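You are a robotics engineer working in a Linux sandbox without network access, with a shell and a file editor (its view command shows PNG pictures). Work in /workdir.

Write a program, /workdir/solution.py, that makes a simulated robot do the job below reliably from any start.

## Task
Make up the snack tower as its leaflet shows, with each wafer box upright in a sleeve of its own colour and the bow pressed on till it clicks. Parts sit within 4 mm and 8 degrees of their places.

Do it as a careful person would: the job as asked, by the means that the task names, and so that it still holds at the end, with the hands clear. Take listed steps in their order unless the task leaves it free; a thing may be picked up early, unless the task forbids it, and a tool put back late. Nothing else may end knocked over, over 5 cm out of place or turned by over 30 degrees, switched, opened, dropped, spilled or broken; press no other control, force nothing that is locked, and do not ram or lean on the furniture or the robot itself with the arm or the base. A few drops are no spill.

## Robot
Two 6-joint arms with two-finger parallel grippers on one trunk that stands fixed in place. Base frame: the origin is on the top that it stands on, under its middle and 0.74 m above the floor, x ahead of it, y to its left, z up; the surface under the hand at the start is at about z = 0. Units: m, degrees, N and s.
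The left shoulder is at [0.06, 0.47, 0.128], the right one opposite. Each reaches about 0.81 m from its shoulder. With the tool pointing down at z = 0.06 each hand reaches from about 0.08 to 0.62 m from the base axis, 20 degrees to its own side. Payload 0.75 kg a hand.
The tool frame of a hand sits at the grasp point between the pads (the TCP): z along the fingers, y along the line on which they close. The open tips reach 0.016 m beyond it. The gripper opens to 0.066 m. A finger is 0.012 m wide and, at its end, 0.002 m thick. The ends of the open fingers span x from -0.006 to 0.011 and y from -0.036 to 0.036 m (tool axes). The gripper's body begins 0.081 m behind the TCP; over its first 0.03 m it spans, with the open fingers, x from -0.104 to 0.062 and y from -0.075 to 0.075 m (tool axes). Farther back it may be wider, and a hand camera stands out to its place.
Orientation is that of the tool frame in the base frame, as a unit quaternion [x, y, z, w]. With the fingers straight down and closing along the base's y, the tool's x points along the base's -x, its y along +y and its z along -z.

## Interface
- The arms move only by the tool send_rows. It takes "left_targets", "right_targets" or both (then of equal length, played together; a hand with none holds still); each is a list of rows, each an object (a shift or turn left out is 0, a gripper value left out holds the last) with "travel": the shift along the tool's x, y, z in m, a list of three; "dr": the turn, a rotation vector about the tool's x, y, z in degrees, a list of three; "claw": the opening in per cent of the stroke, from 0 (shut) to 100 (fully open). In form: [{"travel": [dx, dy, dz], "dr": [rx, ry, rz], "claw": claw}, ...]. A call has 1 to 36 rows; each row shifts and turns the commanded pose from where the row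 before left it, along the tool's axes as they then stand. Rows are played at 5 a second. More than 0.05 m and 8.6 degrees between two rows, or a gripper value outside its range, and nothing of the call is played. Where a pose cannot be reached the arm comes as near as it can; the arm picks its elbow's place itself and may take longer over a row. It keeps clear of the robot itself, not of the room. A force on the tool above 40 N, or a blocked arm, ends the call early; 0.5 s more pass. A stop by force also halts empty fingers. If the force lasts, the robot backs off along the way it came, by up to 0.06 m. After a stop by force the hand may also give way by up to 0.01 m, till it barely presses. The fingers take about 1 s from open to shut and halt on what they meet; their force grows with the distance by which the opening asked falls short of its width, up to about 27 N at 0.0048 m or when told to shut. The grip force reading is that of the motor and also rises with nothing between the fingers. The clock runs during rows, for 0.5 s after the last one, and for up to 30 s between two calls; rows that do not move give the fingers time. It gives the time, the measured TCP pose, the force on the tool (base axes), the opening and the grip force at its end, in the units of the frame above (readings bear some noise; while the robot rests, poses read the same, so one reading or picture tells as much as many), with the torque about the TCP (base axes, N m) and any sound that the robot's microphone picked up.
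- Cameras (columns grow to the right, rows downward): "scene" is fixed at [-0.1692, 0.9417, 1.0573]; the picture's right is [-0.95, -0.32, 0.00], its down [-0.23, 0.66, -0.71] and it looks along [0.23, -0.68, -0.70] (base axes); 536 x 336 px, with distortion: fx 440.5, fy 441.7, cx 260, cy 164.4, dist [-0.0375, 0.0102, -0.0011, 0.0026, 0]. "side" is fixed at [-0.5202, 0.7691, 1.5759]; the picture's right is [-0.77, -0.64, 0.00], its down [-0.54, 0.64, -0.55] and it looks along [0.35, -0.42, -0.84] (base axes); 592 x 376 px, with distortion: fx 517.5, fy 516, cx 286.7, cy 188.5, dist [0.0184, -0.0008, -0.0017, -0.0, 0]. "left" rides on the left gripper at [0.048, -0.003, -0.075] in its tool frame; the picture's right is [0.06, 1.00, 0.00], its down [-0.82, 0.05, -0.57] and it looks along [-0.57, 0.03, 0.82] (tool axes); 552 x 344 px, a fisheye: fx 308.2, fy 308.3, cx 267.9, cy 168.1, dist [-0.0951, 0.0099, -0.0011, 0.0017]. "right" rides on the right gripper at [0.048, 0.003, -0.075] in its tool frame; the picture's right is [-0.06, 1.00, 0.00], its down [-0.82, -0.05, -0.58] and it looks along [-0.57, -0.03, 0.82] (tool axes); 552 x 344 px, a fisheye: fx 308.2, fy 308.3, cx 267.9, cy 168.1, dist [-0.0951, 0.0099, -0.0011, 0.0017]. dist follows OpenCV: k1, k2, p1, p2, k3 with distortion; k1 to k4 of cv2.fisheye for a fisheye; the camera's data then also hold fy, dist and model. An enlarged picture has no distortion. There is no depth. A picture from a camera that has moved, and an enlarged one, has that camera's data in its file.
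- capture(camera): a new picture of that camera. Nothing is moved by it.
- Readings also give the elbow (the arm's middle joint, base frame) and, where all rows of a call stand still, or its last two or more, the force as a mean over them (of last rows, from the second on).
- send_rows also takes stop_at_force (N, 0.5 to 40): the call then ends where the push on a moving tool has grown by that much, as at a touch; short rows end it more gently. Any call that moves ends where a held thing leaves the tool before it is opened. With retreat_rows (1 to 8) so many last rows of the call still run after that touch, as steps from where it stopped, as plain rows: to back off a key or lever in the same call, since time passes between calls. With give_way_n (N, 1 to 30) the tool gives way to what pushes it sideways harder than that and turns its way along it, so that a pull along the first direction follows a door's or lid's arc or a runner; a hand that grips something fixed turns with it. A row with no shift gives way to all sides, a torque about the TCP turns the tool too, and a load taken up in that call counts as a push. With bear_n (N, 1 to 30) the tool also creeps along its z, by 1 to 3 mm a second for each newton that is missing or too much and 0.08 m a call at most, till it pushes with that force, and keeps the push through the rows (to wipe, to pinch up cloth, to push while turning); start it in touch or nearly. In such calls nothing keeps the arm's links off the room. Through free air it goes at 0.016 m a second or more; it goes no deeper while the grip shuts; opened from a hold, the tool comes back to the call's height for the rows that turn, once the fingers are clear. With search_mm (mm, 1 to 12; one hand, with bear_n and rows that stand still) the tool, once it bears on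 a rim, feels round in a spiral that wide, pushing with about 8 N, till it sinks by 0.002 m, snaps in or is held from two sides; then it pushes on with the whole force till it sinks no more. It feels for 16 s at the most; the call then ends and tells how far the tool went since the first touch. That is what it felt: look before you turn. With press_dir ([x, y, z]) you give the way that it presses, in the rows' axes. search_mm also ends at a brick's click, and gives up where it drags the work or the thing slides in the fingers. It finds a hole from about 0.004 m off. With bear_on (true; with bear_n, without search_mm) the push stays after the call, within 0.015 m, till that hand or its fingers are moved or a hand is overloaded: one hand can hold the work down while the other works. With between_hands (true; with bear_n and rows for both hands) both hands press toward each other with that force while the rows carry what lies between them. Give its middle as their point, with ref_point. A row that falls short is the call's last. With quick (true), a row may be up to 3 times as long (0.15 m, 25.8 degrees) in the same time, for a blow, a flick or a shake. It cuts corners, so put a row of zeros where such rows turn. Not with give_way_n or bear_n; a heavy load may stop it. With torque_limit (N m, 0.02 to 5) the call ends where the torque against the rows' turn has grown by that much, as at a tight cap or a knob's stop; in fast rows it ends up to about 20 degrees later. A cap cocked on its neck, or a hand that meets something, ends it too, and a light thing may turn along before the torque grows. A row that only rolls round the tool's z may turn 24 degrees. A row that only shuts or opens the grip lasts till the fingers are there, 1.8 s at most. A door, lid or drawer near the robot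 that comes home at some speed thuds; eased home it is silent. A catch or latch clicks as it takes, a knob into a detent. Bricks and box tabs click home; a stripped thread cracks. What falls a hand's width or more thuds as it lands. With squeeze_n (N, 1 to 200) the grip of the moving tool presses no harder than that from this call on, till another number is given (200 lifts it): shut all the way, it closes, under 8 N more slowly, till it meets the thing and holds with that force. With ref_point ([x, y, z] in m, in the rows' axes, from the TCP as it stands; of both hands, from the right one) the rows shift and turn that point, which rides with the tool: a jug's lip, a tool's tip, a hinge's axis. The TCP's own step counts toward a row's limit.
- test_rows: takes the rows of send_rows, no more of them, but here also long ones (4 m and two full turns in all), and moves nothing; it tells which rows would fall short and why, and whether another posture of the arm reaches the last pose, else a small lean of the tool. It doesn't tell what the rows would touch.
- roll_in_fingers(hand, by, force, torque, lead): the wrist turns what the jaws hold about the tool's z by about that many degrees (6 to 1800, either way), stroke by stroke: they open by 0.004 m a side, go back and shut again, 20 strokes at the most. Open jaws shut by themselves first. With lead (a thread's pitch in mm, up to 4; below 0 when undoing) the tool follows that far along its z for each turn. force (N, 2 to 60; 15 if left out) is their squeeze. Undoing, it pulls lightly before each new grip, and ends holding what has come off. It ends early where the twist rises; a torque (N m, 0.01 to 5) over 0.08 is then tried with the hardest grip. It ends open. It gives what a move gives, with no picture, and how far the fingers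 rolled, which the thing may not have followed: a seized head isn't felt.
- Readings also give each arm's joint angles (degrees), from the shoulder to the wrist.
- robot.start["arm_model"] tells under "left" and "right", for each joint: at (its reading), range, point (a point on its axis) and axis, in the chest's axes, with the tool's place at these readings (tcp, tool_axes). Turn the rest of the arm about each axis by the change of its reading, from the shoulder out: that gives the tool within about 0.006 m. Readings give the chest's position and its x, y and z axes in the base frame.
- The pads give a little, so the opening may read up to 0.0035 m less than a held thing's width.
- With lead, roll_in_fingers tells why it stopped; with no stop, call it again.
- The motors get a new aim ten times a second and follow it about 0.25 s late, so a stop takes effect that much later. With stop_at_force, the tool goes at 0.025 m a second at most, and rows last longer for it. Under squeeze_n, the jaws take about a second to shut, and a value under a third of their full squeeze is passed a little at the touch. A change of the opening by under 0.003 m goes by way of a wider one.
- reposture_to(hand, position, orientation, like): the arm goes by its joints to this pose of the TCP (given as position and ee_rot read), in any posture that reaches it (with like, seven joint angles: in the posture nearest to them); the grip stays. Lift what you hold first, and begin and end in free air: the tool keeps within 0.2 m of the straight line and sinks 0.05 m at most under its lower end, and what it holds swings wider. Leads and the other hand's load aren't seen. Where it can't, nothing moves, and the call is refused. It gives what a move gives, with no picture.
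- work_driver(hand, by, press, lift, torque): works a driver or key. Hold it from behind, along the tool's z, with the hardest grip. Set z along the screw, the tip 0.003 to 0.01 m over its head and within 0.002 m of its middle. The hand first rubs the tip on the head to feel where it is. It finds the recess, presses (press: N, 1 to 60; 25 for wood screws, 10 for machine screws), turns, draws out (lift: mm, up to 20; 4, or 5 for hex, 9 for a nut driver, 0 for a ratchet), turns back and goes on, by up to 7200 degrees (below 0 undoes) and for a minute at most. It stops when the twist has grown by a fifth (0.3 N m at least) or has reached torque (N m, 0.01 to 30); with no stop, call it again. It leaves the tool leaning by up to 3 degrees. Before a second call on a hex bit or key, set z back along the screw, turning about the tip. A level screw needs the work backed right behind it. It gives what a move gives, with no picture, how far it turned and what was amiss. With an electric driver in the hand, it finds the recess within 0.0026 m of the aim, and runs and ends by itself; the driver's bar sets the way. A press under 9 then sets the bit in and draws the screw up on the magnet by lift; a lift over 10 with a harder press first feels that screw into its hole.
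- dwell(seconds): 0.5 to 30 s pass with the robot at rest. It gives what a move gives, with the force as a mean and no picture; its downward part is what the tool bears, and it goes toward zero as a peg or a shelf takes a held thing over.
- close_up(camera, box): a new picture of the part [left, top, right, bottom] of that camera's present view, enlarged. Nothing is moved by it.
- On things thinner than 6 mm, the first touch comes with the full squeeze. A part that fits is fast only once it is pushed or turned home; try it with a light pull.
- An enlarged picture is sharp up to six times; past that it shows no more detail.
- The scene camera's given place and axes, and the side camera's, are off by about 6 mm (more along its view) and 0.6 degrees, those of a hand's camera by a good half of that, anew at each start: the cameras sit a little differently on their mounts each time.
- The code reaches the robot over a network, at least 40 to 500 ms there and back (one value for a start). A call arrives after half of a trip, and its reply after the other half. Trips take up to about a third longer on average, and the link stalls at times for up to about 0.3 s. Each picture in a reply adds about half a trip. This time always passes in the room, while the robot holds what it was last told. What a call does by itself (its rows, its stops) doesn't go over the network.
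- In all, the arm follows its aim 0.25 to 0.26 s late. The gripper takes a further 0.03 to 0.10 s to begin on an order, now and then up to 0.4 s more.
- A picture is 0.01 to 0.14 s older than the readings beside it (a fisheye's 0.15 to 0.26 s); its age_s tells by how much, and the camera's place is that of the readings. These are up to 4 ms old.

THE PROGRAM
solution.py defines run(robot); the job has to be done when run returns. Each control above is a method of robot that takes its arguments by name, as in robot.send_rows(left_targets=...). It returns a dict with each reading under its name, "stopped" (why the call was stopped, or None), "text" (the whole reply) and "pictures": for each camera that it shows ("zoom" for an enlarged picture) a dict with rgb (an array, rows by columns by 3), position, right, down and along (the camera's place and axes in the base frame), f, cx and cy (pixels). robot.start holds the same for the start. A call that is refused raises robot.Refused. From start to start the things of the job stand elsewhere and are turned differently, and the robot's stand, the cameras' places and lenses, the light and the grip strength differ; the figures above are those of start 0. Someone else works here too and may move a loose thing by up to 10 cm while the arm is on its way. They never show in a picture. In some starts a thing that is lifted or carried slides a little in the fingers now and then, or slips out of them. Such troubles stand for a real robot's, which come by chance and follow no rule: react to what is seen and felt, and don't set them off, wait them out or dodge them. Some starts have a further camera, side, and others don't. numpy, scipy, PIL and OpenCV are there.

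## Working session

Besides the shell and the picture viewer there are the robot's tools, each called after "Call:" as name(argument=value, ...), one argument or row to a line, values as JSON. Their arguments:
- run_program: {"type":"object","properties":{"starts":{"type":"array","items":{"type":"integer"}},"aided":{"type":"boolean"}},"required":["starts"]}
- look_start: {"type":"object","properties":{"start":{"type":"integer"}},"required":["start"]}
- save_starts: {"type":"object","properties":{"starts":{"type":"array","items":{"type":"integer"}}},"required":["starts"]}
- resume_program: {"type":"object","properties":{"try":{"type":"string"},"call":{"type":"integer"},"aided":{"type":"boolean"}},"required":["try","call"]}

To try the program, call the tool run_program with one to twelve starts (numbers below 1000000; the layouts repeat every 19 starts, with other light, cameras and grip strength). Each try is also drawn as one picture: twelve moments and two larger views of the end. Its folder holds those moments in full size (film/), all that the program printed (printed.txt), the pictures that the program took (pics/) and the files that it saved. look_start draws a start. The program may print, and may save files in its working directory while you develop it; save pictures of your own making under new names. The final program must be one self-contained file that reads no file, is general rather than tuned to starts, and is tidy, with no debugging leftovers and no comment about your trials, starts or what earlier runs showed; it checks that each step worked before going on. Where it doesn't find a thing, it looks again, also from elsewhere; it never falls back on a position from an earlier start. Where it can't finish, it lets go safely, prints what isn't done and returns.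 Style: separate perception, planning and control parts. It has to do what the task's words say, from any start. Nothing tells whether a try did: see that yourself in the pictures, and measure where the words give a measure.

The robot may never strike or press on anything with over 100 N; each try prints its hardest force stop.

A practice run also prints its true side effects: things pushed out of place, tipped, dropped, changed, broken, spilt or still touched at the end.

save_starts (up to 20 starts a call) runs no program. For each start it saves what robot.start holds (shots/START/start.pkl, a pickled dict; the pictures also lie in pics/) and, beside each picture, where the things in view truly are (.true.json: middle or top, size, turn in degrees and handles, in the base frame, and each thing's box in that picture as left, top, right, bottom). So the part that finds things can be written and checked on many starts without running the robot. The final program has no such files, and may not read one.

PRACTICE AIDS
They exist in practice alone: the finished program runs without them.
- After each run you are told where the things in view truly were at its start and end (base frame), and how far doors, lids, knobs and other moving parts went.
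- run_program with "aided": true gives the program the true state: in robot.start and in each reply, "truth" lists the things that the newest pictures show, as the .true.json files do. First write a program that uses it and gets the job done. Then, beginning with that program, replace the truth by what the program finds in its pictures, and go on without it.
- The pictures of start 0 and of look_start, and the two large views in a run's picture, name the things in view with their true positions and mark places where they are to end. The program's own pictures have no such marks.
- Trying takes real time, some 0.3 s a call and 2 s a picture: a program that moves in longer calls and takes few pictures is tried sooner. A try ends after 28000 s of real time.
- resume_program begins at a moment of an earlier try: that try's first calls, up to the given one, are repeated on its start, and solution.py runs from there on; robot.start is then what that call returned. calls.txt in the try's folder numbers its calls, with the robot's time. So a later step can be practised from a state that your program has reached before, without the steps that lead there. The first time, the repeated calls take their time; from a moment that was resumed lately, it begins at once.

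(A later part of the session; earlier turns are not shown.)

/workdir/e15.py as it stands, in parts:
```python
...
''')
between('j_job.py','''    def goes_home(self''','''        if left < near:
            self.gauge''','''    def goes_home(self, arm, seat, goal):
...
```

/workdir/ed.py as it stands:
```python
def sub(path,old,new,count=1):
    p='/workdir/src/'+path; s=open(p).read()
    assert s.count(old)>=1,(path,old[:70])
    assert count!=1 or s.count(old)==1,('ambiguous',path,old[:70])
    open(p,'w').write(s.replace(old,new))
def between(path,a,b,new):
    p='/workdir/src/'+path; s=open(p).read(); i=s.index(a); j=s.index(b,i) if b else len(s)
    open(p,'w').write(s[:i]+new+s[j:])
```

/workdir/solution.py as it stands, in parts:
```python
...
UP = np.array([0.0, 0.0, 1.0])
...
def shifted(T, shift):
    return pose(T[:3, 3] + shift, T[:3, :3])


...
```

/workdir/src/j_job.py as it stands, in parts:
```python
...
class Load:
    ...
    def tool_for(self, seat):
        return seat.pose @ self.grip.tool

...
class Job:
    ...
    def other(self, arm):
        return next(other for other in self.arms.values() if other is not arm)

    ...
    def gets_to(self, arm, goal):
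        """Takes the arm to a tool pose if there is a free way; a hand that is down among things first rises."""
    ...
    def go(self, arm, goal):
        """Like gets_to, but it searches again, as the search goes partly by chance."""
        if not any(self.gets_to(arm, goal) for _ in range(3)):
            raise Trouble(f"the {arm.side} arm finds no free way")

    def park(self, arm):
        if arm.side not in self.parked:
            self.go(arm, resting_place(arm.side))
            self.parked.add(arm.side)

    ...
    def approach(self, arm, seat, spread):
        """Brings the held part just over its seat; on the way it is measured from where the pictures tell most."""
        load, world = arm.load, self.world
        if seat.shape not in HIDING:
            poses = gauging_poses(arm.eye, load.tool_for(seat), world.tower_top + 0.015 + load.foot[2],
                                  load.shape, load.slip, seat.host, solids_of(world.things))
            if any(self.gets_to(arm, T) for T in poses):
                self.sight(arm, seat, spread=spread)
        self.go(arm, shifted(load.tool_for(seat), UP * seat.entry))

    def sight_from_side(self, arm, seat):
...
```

View /workdir/v/m.png

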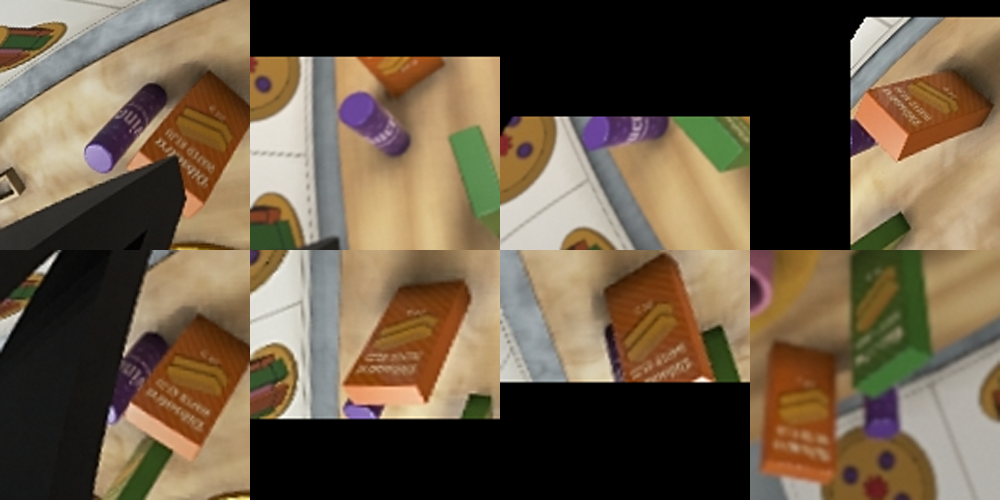

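```bash
cd /workdir; python3 - <<'E'
from ed import *
sub('j_job.py','''        self.go(arm, shifted(load.tool_for(seat), UP * seat.entry))
''','''        over_seat = shifted(load.tool_for(seat), UP * seat.entry)
        if not self.gets_to(arm, over_seat):
            self.park(self.other(arm))
            self.go(arm, over_seat)
''')
E
cat src/[a-y]_*.py > solution.py; python3 -m py_compile solution.py; python3 lint.py; wc -l solution.py
```

```text
unused def run
2498 solution.py
```

Call:
run_program(
  starts=[170,171,172,173,174,175,176,177,178,179],
)

```text
start 170: the program ran to its end; ended at 946 s after 726 calls; force stops 0; side effects: none; picture: runs/038_start170/film.png
truly, at the start (base frame, m): tower base middle [0.288, 0.038, 0.073], turned 81.0 degrees; wafer box middle [0.449, 0.359, 0.048], turned -6.0 degrees; wafer box middle [0.228, 0.382, 0.048], turned -64.0 degrees; wafer box middle [0.173, 0.364, 0.048], turned -1.0 degrees; wafer box middle [0.507, 0.129, 0.057], turned 91.0 degrees; wafer box middle [0.225, 0.25, 0.057], turned 35.0 degrees; wafer box middle [0.137, 0.242, 0.048], turned -134.0 degrees; upper tier middle [0.416, -0.231, 0.046], turned -2.0 degrees; sweet tube middle [0.127, -0.295, 0.038], turned 170.0 degrees; sweet tube middle [0.287, -0.116, 0.047], turned 47.0 degrees; sweet tube middle [0.227, -0.351, 0.038], turned -16.0 degrees; sweet tube middle [0.174, -0.303, 0.038], turned -142.0 degrees; ribbon bow middle [0.455, 0.062, 0.033], turned 92.0 degrees; red dishcloth middle [0.448, -0.464, 0.019]; yellow duster middle [0.415, 0.485, 0.014]; orange t-shirt middle [0.12, -0.746, 0.026]
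truly, at the end (base frame, m): tower base middle [0.288, 0.038, 0.073], turned 81.0 degrees; wafer box middle [0.352, 0.027, 0.065], turned 82.0 degrees; wafer box middle [0.225, 0.049, 0.065], turned -99.0 degrees; wafer box middle [0.265, 0.097, 0.065], turned 21.0 degrees; wafer box middle [0.311, -0.023, 0.065], turned -159.0 degrees; wafer box middle [0.248, -0.012, 0.065], turned -39.0 degrees; wafer box middle [0.329, 0.087, 0.065], turned -38.0 degrees; upper tier middle [0.288, 0.037, 0.156], turned 172.0 degrees; sweet tube middle [0.326, 0.065, 0.162], turned -62.0 degrees; sweet tube middle [0.251, 0.01, 0.162], turned 28.0 degrees; sweet tube middle [0.317, 0.0, 0.162], turned -63.0 degrees; sweet tube middle [0.26, 0.075, 0.162], turned -70.0 degrees; ribbon bow middle [0.288, 0.037, 0.205], turned 71.0 degrees; yellow duster middle [0.415, 0.485, 0.014]; red dishcloth middle [0.448, -0.464, 0.019]; orange t-shirt middle [0.12, -0.746, 0.026]
The tower is made up.

start 171: the program ran to its end; ended at 1190 s after 847 calls; force stops 0; side effects: none; picture: runs/038_start171/film.png
truly, at the start (base frame, m): tower base middle [0.224, 0.015, 0.073], turned -90.0 degrees; wafer box middle [0.229, 0.36, 0.048], turned 92.0 degrees; wafer box middle [0.48, 0.32, 0.008], turned -73.0 degrees; wafer box middle [0.309, 0.289, 0.057], turned -45.0 degrees; wafer box middle [0.396, 0.141, 0.057], turned -71.0 degrees; wafer box middle [0.02, 0.206, 0.022], turned 179.0 degrees; wafer box middle [0.055, 0.273, 0.048], turned -165.0 degrees; upper tier middle [0.342, -0.262, 0.046], turned 90.0 degrees; sweet tube middle [0.104, -0.329, 0.038], turned 106.0 degrees; sweet tube middle [0.006, -0.2, 0.038], turned 41.0 degrees; sweet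 tube middle [0.175, -0.359, 0.038], turned 157.0 degrees; sweet tube middle [0.082, -0.2, 0.038], turned -149.0 degrees; ribbon bow middle [0.376, 0.02, 0.033], turned -171.0 degrees; tower kit board middle [0.259, 0.015, 0.011], turned -90.0 degrees; tower leaflet middle [0.529, 0.015, 0.133], turned -90.0 degrees; yellow duster middle [0.314, 0.485, 0.014]
truly, at the end (base frame, m): tower base middle [0.224, 0.015, 0.073], turned -90.0 degrees; wafer box middle [0.255, 0.07, 0.065], turned 150.0 degrees; wafer box middle [0.192, -0.041, 0.065], turned 151.0 degrees; wafer box middle [0.16, 0.015, 0.065], turned -90.0 degrees; wafer box middle [0.287, 0.015, 0.065], turned 90.0 degrees; wafer box middle [0.255, -0.042, 0.065], turned -150.0 degrees; wafer box middle [0.192, 0.071, 0.065], turned -150.0 degrees; upper tier middle [0.223, 0.015, 0.156], turned -180.0 degrees; sweet tube middle [0.189, 0.048, 0.162], turned -69.0 degrees; sweet tube middle [0.19, -0.018, 0.162], turned -21.0 degrees; sweet tube middle [0.257, 0.049, 0.162], turned 41.0 degrees; sweet tube middle [0.257, -0.018, 0.162], turned 82.0 degrees; ribbon bow middle [0.223, 0.015, 0.205], turned 115.0 degrees; yellow duster middle [0.314, 0.485, 0.014]; red dishcloth middle [0.348, -0.464, 0.019]
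Trying again: the bow does not show where it was.
The tower is made up.

start 172: the program ran to its end; ended at 1369 s after 963 calls; force stops 0; side effects: none; picture: runs/038_start172/film.png
truly, at the start (base frame, m): tower base middle [0.274, -0.035, 0.073], turned -90.0 degrees; wafer box middle [0.087, 0.205, 0.022], turned 7.0 degrees; wafer box middle [0.075, 0.255, 0.008], turned -89.0 degrees; wafer box middle [0.538, 0.292, 0.008], turned -83.0 degrees; wafer box middle [0.421, -0.019, 0.057], turned -100.0 degrees; wafer box middle [0.422, 0.356, 0.01], turned 165.0 degrees; wafer box middle [0.071, 0.105, 0.008], turned 107.0 degrees; upper tier middle [0.392, -0.343, 0.046], turned 92.0 degrees; sweet tube middle [0.278, 0.104, 0.047], turned -162.0 degrees; sweet tube middle [0.069, -0.165, 0.038], turned -60.0 degrees; sweet tube middle [0.425, -0.069, 0.047], turned -120.0 degrees; sweet tube middle [0.114, -0.317, 0.038], turned 38.0 degrees; ribbon bow middle [0.373, 0.15, 0.033], turned -154.0 degrees; tower kit board middle [0.309, -0.035, 0.011], turned -90.0 degrees; tower leaflet middle [0.579, -0.004, 0.133], turned -90.0 degrees; yellow duster middle [0.365, 0.435, 0.013]
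truly, at the end (base frame, m): tower base middle [0.274, -0.036, 0.073], turned -90.0 degrees; wafer box middle [0.21, -0.036, 0.065], turned 90.0 degrees; wafer box middle [0.242, -0.092, 0.065], turned 150.0 degrees; wafer box middle [0.306, -0.091, 0.065], turned -150.0 degrees; wafer box middle [0.242, 0.02, 0.065], turned -150.0 degrees; wafer box middle [0.306, 0.018, 0.065], turned 150.0 degrees; wafer box middle [0.339, -0.037, 0.065], turned -90.0 degrees; upper tier middle [0.274, -0.036, 0.156], turned 88.0 degrees; sweet tube middle [0.242, -0.002, 0.162], turned -143.0 degrees; sweet tube middle [0.306, -0.071, 0.162], turned -92.0 degrees; sweet tube middle [0.24, -0.068, 0.162], turned -124.0 degrees; sweet tube middle [0.308, -0.004, 0.162], turned 132.0 degrees; ribbon bow middle [0.274, -0.036, 0.205], turned -37.0 degrees; yellow duster middle [0.365, 0.435, 0.013]; red dishcloth middle [0.398, -0.514, 0.019]
Trying again: the green box does not show where it was.
The tower is made up.

start 173: the program ran to its end; ended at 1029 s after 763 calls; force stops 0; side effects: none; picture: runs/038_start173/film.png
truly, at the start (base frame, m): tower base middle [0.353, -0.012, 0.073], turned -85.0 degrees; wafer box middle [0.339, 0.401, 0.009], turned -177.0 degrees; wafer box middle [0.402, 0.274, 0.057], turned -47.0 degrees; wafer box middle [0.491, 0.233, 0.057], turned -128.0 degrees; wafer box middle [0.397, 0.13, 0.057], turned -102.0 degrees; wafer box middle [0.328, 0.194, 0.057], turned -94.0 degrees; wafer box middle [0.137, 0.278, 0.048], turned -104.0 degrees; upper tier middle [0.414, -0.21, 0.046], turned -90.0 degrees; sweet tube middle [0.154, -0.251, 0.038], turned 114.0 degrees; sweet tube middle [0.201, -0.327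, 0.038], turned 89.0 degrees; sweet tube middle [0.37, -0.328, 0.038], turned -144.0 degrees; sweet tube middle [0.226, -0.217, 0.047], turned -34.0 degrees; ribbon bow middle [0.591, 0.326, 0.024], turned 50.0 degrees; tower kit board middle [0.359, 0.015, 0.011], turned -90.0 degrees; yellow duster middle [0.415, 0.485, 0.013]; tower leaflet middle [0.631, 0.001, 0.133], turned -92.0 degrees
truly, at the end (base frame, m): tower base middle [0.353, -0.012, 0.073], turned -85.0 degrees; wafer box middle [0.389, -0.066, 0.065], turned -146.0 degrees; wafer box middle [0.417, -0.008, 0.065], turned 95.0 degrees; wafer box middle [0.29, -0.017, 0.065], turned -85.0 degrees; wafer box middle [0.316, 0.041, 0.065], turned -145.0 degrees; wafer box middle [0.38, 0.046, 0.065], turned 154.0 degrees; wafer box middle [0.325, -0.069, 0.065], turned 155.0 degrees; upper tier middle [0.353, -0.012, 0.156], turned -177.0 degrees; sweet tube middle [0.322, -0.047, 0.162], turned 98.0 degrees; sweet tube middle [0.385, 0.023, 0.162], turned 37.0 degrees; sweet tube middle [0.318, 0.02, 0.162], turned -68.0 degrees; sweet tube middle [0.388, -0.043, 0.162], turned 21.0 degrees; ribbon bow middle [0.353, -0.012, 0.205], turned 8.0 degrees; yellow duster middle [0.414, 0.485, 0.013]; red dishcloth middle [0.448, -0.464, 0.019]; orange t-shirt middle [0.12, -0.746, 0.026]
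Trying again: the bow slid in the fingers.
The tower is made up.

start 174: the program ran to its end; ended at 1223 s after 834 calls; force stops 0; side effects: none; picture: runs/038_start174/film.png
truly, at the start (base frame, m): tower base middle [0.274, -0.035, 0.073], turned -90.0 degrees; wafer box middle [0.411, 0.047, 0.057], turned -174.0 degrees; wafer box middle [0.122, 0.21, 0.013], turned 151.0 degrees; wafer box middle [0.048, 0.243, 0.008], turned -47.0 degrees; wafer box middle [0.179, 0.145, 0.057], turned 29.0 degrees; wafer box middle [0.515, 0.239, 0.048], turned 57.0 degrees; wafer box middle [0.393, 0.102, 0.057], turned 53.0 degrees; upper tier middle [0.364, -0.26, 0.046], turned -90.0 degrees; sweet tube middle [0.228, 0.098, 0.047], turned 103.0 degrees; sweet tube middle [0.192, -0.408, 0.011], turned -1.0 degrees; sweet tube middle [0.438, -0.128, 0.047], turned -126.0 degrees; sweet tube middle [0.115, -0.144, 0.038], turned -126.0 degrees; ribbon bow middle [0.422, -0.052, 0.033], turned -2.0 degrees; tower kit board middle [0.309, -0.035, 0.011], turned -90.0 degrees; tower leaflet middle [0.579, -0.029, 0.133], turned -92.0 degrees; yellow duster middle [0.364, 0.435, 0.014]
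truly, at the end (base frame, m): tower base middle [0.273, -0.038, 0.073], turned -90.0 degrees; wafer box middle [0.21, -0.039, 0.065], turned 91.0 degrees; wafer box middle [0.242, -0.093, 0.065], turned -30.0 degrees; wafer box middle [0.306, -0.094, 0.065], turned 30.0 degrees; wafer box middle [0.242, 0.017, 0.065], turned 30.0 degrees; wafer box middle [0.305, 0.016, 0.065], turned -30.0 degrees; wafer box middle [0.338, -0.039, 0.065], turned -90.0 degrees; upper tier middle [0.274, -0.038, 0.156], turned 92.0 degrees; sweet tube middle [0.24, -0.006, 0.162], turned 118.0 degrees; sweet tube middle [0.305, -0.004, 0.162], turned -89.0 degrees; sweet tube middle [0.307, -0.07, 0.162], turned 115.0 degrees; sweet tube middle [0.241, -0.072, 0.162], turned -160.0 degrees; ribbon bow middle [0.274, -0.038, 0.205], turned -105.0 degrees; yellow duster middle [0.364, 0.435, 0.014]; red dishcloth middle [0.398, -0.514, 0.019]
Trying again: the green box slid in the fingers.
The tower is made up.

start 175: the program ran to its end; ended at 945 s after 615 calls; force stops 0; side effects: none; picture: runs/038_start175/film.png
truly, at the start (base frame, m): tower base middle [0.188, -0.007, 0.073], turned -103.0 degrees; wafer box middle [0.257, 0.269, 0.057], turned -155.0 degrees; wafer box middle [0.351, -0.008, 0.057], turned 99.0 degrees; wafer box middle [0.162, 0.157, 0.057], turned 80.0 degrees; wafer box middle [0.338, 0.22, 0.057], turned 58.0 degrees; wafer box middle [0.396, -0.117, 0.057], turned -154.0 degrees; wafer box middle [0.446, 0.175, 0.057], turned 79.0 degrees; upper tier middle [0.364, -0.26, 0.046], turned -90.0 degrees; sweet tube middle [0.078, -0.18, 0.038], turned 117.0 degrees; sweet tube middle [0.076, -0.269, 0.038], turned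 -66.0 degrees; sweet tube middle [0.415, -0.066, 0.047], turned -68.0 degrees; sweet tube middle [0.118, -0.359, 0.038], turned -166.0 degrees; ribbon bow middle [0.267, 0.155, 0.033], turned 12.0 degrees; tower kit board middle [0.309, -0.035, 0.011], turned -90.0 degrees; tower leaflet middle [0.579, -0.026, 0.133], turned -91.0 degrees; yellow duster middle [0.364, 0.435, 0.014]
truly, at the end (base frame, m): tower base middle [0.188, -0.007, 0.073], turned -103.0 degrees; wafer box middle [0.232, 0.039, 0.065], turned -43.0 degrees; wafer box middle [0.251, -0.022, 0.065], turned -103.0 degrees; wafer box middle [0.126, 0.006, 0.065], turned -103.0 degrees; wafer box middle [0.145, -0.055, 0.065], turned -43.0 degrees; wafer box middle [0.207, -0.068, 0.065], turned 17.0 degrees; wafer box middle [0.17, 0.053, 0.065], turned 17.0 degrees; upper tier middle [0.188, -0.007, 0.156], turned -15.0 degrees; sweet tube middle [0.212, -0.047, 0.162], turned -64.0 degrees; sweet tube middle [0.148, -0.03, 0.162], turned 143.0 degrees; sweet tube middle [0.165, 0.034, 0.162], turned 9.0 degrees; sweet tube middle [0.229, 0.017, 0.162], turned -33.0 degrees; ribbon bow middle [0.188, -0.007, 0.205], turned -32.0 degrees; yellow duster middle [0.364, 0.435, 0.014]; red dishcloth middle [0.398, -0.514, 0.019]
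The tower is made up.

start 176: the program ran to its end; ended at 960 s after 768 calls; force stops 0; side effects: none; picture: runs/038_start176/film.png
truly, at the start (base frame, m): tower base middle [0.253, 0.018, 0.073], turned 4.0 degrees; wafer box middle [0.242, 0.244, 0.057], turned -149.0 degrees; wafer box middle [0.285, 0.326, 0.057], turned 94.0 degrees; wafer box middle [0.302, 0.153, 0.057], turned 157.0 degrees; wafer box middle [0.22, 0.301, 0.057], turned 69.0 degrees; wafer box middle [0.11, 0.196, 0.057], turned -130.0 degrees; wafer box middle [0.042, 0.285, 0.008], turned 103.0 degrees; upper tier middle [0.32, -0.194, 0.046], turned -177.0 degrees; sweet tube middle [0.182, -0.243, 0.047], turned 59.0 degrees; sweet tube middle [0.139, -0.327, 0.038], turned 130.0 degrees; sweet tube middle [-0.003, -0.115, 0.038], turned 8.0 degrees; sweet tube middle [0.177, -0.395, 0.038], turned 43.0 degrees; ribbon bow middle [0.422, 0.298, 0.024], turned 166.0 degrees; tower kit board middle [0.259, 0.015, 0.011], turned -90.0 degrees; tower leaflet middle [0.529, 0.015, 0.133], turned -90.0 degrees; yellow duster middle [0.314, 0.485, 0.014]
truly, at the end (base frame, m): tower base middle [0.253, 0.018, 0.073], turned 4.0 degrees; wafer box middle [0.258, -0.047, 0.065], turned 3.0 degrees; wafer box middle [0.201, -0.019, 0.065], turned -56.0 degrees; wafer box middle [0.195, 0.045, 0.065], turned -116.0 degrees; wafer box middle [0.249, 0.081, 0.065], turned 4.0 degrees; wafer box middle [0.305, 0.053, 0.065], turned -56.0 degrees; wafer box middle [0.311, -0.011, 0.065], turned 64.0 degrees; upper tier middle [0.253, 0.018, 0.156], turned 4.0 degrees; sweet tube middle [0.222, -0.018, 0.162], turned 48.0 degrees; sweet tube middle [0.283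, 0.054, 0.162], turned 8.0 degrees; sweet tube middle [0.288, -0.012, 0.162], turned -97.0 degrees; sweet tube middle [0.217, 0.048, 0.162], turned -64.0 degrees; ribbon bow middle [0.253, 0.018, 0.205], turned 111.0 degrees; yellow duster middle [0.314, 0.485, 0.014]; red dishcloth middle [0.348, -0.464, 0.019]
The tower is made up.

start 177: the program ran to its end; ended at 1117 s after 750 calls; force stops 0; side effects: none; picture: runs/038_start177/film.png
truly, at the start (base frame, m): tower base middle [0.212, 0.002, 0.073], turned -169.0 degrees; wafer box middle [0.534, 0.306, 0.048], turned -108.0 degrees; wafer box middle [0.088, 0.327, 0.048], turned 105.0 degrees; wafer box middle [0.074, 0.139, 0.022], turned -89.0 degrees; wafer box middle [0.262, 0.254, 0.057], turned 142.0 degrees; wafer box middle [0.371, 0.11, 0.057], turned -164.0 degrees; wafer box middle [0.535, 0.238, 0.008], turned 85.0 degrees; upper tier middle [0.364, -0.26, 0.046], turned -90.0 degrees; sweet tube middle [0.168, -0.194, 0.047], turned -34.0 degrees; sweet tube middle [0.259, -0.186, 0.047], turned -156.0 degrees; sweet tube middle [0.452, -0.105, 0.047], turned -127.0 degrees; sweet tube middle [0.34, -0.374, 0.038], turned 104.0 degrees; ribbon bow middle [0.442, 0.114, 0.033], turned -91.0 degrees; tower kit board middle [0.309, -0.035, 0.011], turned -90.0 degrees; tower leaflet middle [0.585, -0.039, 0.133], turned -90.0 degrees; yellow duster middle [0.365, 0.435, 0.014]
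truly, at the end (base frame, m): tower base middle [0.212, 0.001, 0.073], turned -169.0 degrees; wafer box middle [0.273, -0.021, 0.065], turned -109.0 degrees; wafer box middle [0.151, 0.023, 0.065], turned 71.0 degrees; wafer box middle [0.2, 0.064, 0.065], turned 11.0 degrees; wafer box middle [0.26, 0.042, 0.065], turned -49.0 degrees; wafer box middle [0.164, -0.042, 0.065], turned 131.0 degrees; wafer box middle [0.224, -0.063, 0.065], turned -169.0 degrees; upper tier middle [0.212, 0.001, 0.156], turned 99.0 degrees; sweet tube middle [0.174, 0.029, 0.162], turned 39.0 degrees; sweet tube middle [0.24, 0.04, 0.162], turned -162.0 degrees; sweet tube middle [0.184, -0.037, 0.162], turned -111.0 degrees; sweet tube middle [0.25, -0.027, 0.162], turned -54.0 degrees; ribbon bow middle [0.212, 0.001, 0.205], turned -126.0 degrees; yellow duster middle [0.365, 0.435, 0.014]; red dishcloth middle [0.398, -0.514, 0.019]
The tower is made up.

start 178: the program ran to its end; ended at 980 s after 762 calls; force stops 0; side effects: none; picture: runs/038_start178/film.png
truly, at the start (base frame, m): tower base middle [0.274, -0.035, 0.073], turned -90.0 degrees; wafer box middle [0.175, 0.141, 0.057], turned 107.0 degrees; wafer box middle [0.315, 0.361, 0.015], turned 162.0 degrees; wafer box middle [0.449, 0.276, 0.057], turned -48.0 degrees; wafer box middle [0.232, 0.358, 0.048], turned -48.0 degrees; wafer box middle [0.264, 0.216, 0.057], turned 61.0 degrees; wafer box middle [0.162, 0.26, 0.057], turned -35.0 degrees; upper tier middle [0.364, -0.26, 0.046], turned -90.0 degrees; sweet tube middle [0.114, -0.32, 0.011], turned 90.0 degrees; sweet tube middle [0.425, -0.118, 0.047], turned 159.0 degrees; sweet tube middle [0.243, -0.273, 0.047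], turned 38.0 degrees; sweet tube middle [0.204, -0.379, 0.038], turned 95.0 degrees; ribbon bow middle [0.248, 0.146, 0.033], turned 155.0 degrees; tower kit board middle [0.309, -0.035, 0.011], turned -90.0 degrees; tower leaflet middle [0.579, -0.051, 0.133], turned -88.0 degrees; yellow duster middle [0.365, 0.435, 0.013]
truly, at the end (base frame, m): tower base middle [0.274, -0.038, 0.073], turned -90.0 degrees; wafer box middle [0.211, -0.037, 0.065], turned -90.0 degrees; wafer box middle [0.242, -0.094, 0.065], turned 150.0 degrees; wafer box middle [0.306, -0.094, 0.065], turned -150.0 degrees; wafer box middle [0.242, 0.018, 0.065], turned 30.0 degrees; wafer box middle [0.307, 0.016, 0.065], turned 150.0 degrees; wafer box middle [0.338, -0.039, 0.065], turned 89.0 degrees; upper tier middle [0.273, -0.038, 0.156], turned 90.0 degrees; sweet tube middle [0.306, -0.005, 0.162], turned 133.0 degrees; sweet tube middle [0.306, -0.071, 0.162], turned -38.0 degrees; sweet tube middle [0.24, -0.072, 0.162], turned 32.0 degrees; sweet tube middle [0.241, -0.004, 0.162], turned -161.0 degrees; ribbon bow middle [0.273, -0.038, 0.205], turned -99.0 degrees; yellow duster middle [0.365, 0.435, 0.013]; red dishcloth middle [0.398, -0.514, 0.019]
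The tower is made up.

start 179: the program ran to its end; ended at 1029 s after 772 calls; force stops 0; side effects: none; picture: runs/038_start179/film.png
truly, at the start (base frame, m): tower base middle [0.324, 0.015, 0.073], turned -90.0 degrees; wafer box middle [0.189, 0.419, 0.008], turned 24.0 degrees; wafer box middle [0.332, 0.315, 0.057], turned 61.0 degrees; wafer box middle [0.123, 0.163, 0.048], turned 108.0 degrees; wafer box middle [0.226, 0.269, 0.057], turned -70.0 degrees; wafer box middle [0.146, 0.268, 0.048], turned -94.0 degrees; wafer box middle [0.492, 0.211, 0.057], turned 72.0 degrees; upper tier middle [0.388, -0.298, 0.046], turned -89.0 degrees; sweet tube middle [0.461, -0.057, 0.047], turned -126.0 degrees; sweet tube middle [0.161, -0.014, 0.038], turned -178.0 degrees; sweet tube middle [0.229, -0.193, 0.047], turned -15.0 degrees; sweet tube middle [0.149, -0.197, 0.038], turned -99.0 degrees; ribbon bow middle [0.405, -0.133, 0.033], turned -81.0 degrees; tower kit board middle [0.359, 0.015, 0.011], turned -90.0 degrees; tower leaflet middle [0.624, 0.064, 0.133], turned -89.0 degrees; yellow duster middle [0.414, 0.486, 0.014]
truly, at the end (base frame, m): tower base middle [0.324, 0.013, 0.073], turned -90.0 degrees; wafer box middle [0.355, -0.043, 0.065], turned 30.0 degrees; wafer box middle [0.388, 0.013, 0.065], turned -90.0 degrees; wafer box middle [0.261, 0.013, 0.065], turned -90.0 degrees; wafer box middle [0.292, 0.07, 0.065], turned -150.0 degrees; wafer box middle [0.356, 0.068, 0.065], turned -30.0 degrees; wafer box middle [0.292, -0.042, 0.065], turned -30.0 degrees; upper tier middle [0.324, 0.014, 0.156], turned -2.0 degrees; sweet tube middle [0.359, 0.046, 0.162], turned -111.0 degrees; sweet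 tube middle [0.29, -0.018, 0.162], turned 150.0 degrees; sweet tube middle [0.355, -0.021, 0.162], turned 31.0 degrees; sweet tube middle [0.293, 0.048, 0.162], turned -70.0 degrees; ribbon bow middle [0.324, 0.014, 0.205], turned -69.0 degrees; yellow duster middle [0.414, 0.486, 0.014]; red dishcloth middle [0.448, -0.464, 0.019]; orange t-shirt middle [0.12, -0.746, 0.026]
The tower is made up.
```

View /workdir/runs/038_start172/film.png

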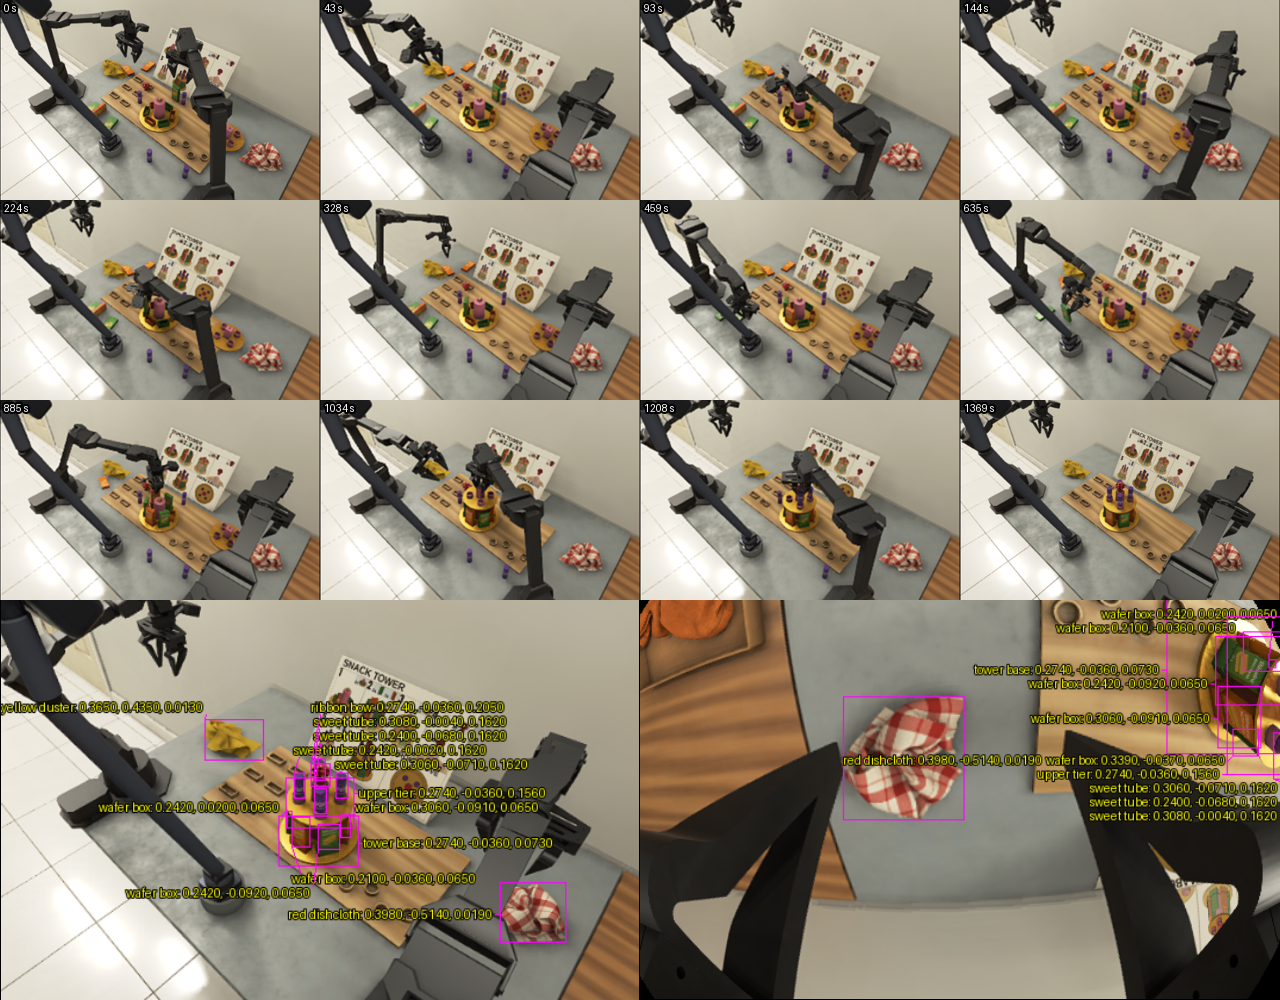

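```bash
cd /workdir; cp solution.py solution_038.py; cp -r src src_038; ls runs/038_start172 runs/038_start172/film; ls runs/038_start172/pics | tail -8; tail -5 runs/038_start172/calls.txt; grep -il "snap" runs/038_*/calls.txt; grep -i "thud" runs/038_*/calls.txt | head
```

```text
runs/038_start172:
calls.txt
film
film.png
pics
printed.txt
solution.py

runs/038_start172/film:
00_0s.png
01_43s.png
02_93s.png
03_144s.png
04_224s.png
05_328s.png
06_459s.png
07_635s.png
08_885s.png
09_1034s.png
10_1208s.png
11_1369s.png
970_right.json
970_right.png
973_right.json
973_right.png
987_right.json
987_right.png
990_right.json
990_right.png
959 1364.4 s send_rows
960 1365.9 s reposture_to
961 1367.0 s send_rows
962 1367.8 s reposture_to
963 1368.9 s send_rows
```

```bash
cd /workdir; cat > ends.py <<'E'
import glob,sys,cv2,numpy as np
rows=[]
for d in sorted(glob.glob('runs/%s_*'%sys.argv[1])):
    fs=sorted(glob.glob(d+'/pics/*.png'),key=lambda f:int(f.split('/')[-1].split('_')[0]))[-4:]
    row=[]
    for f in fs:
        im=cv2.imread(f); im=cv2.resize(im[0:300,126:426],(380,380),interpolation=cv2.INTER_CUBIC); cv2.putText(im,d[-3:],(4,22),0,.8,(0,0,255),2); row.append(im)
    rows.append(np.hstack(row))
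for k in range(0,len(rows),4): cv2.imwrite('v/end%d.png'%(k//4),np.vstack(rows[k:k+4]))
E
python3 ends.py 038
```

```text
(no output)
```

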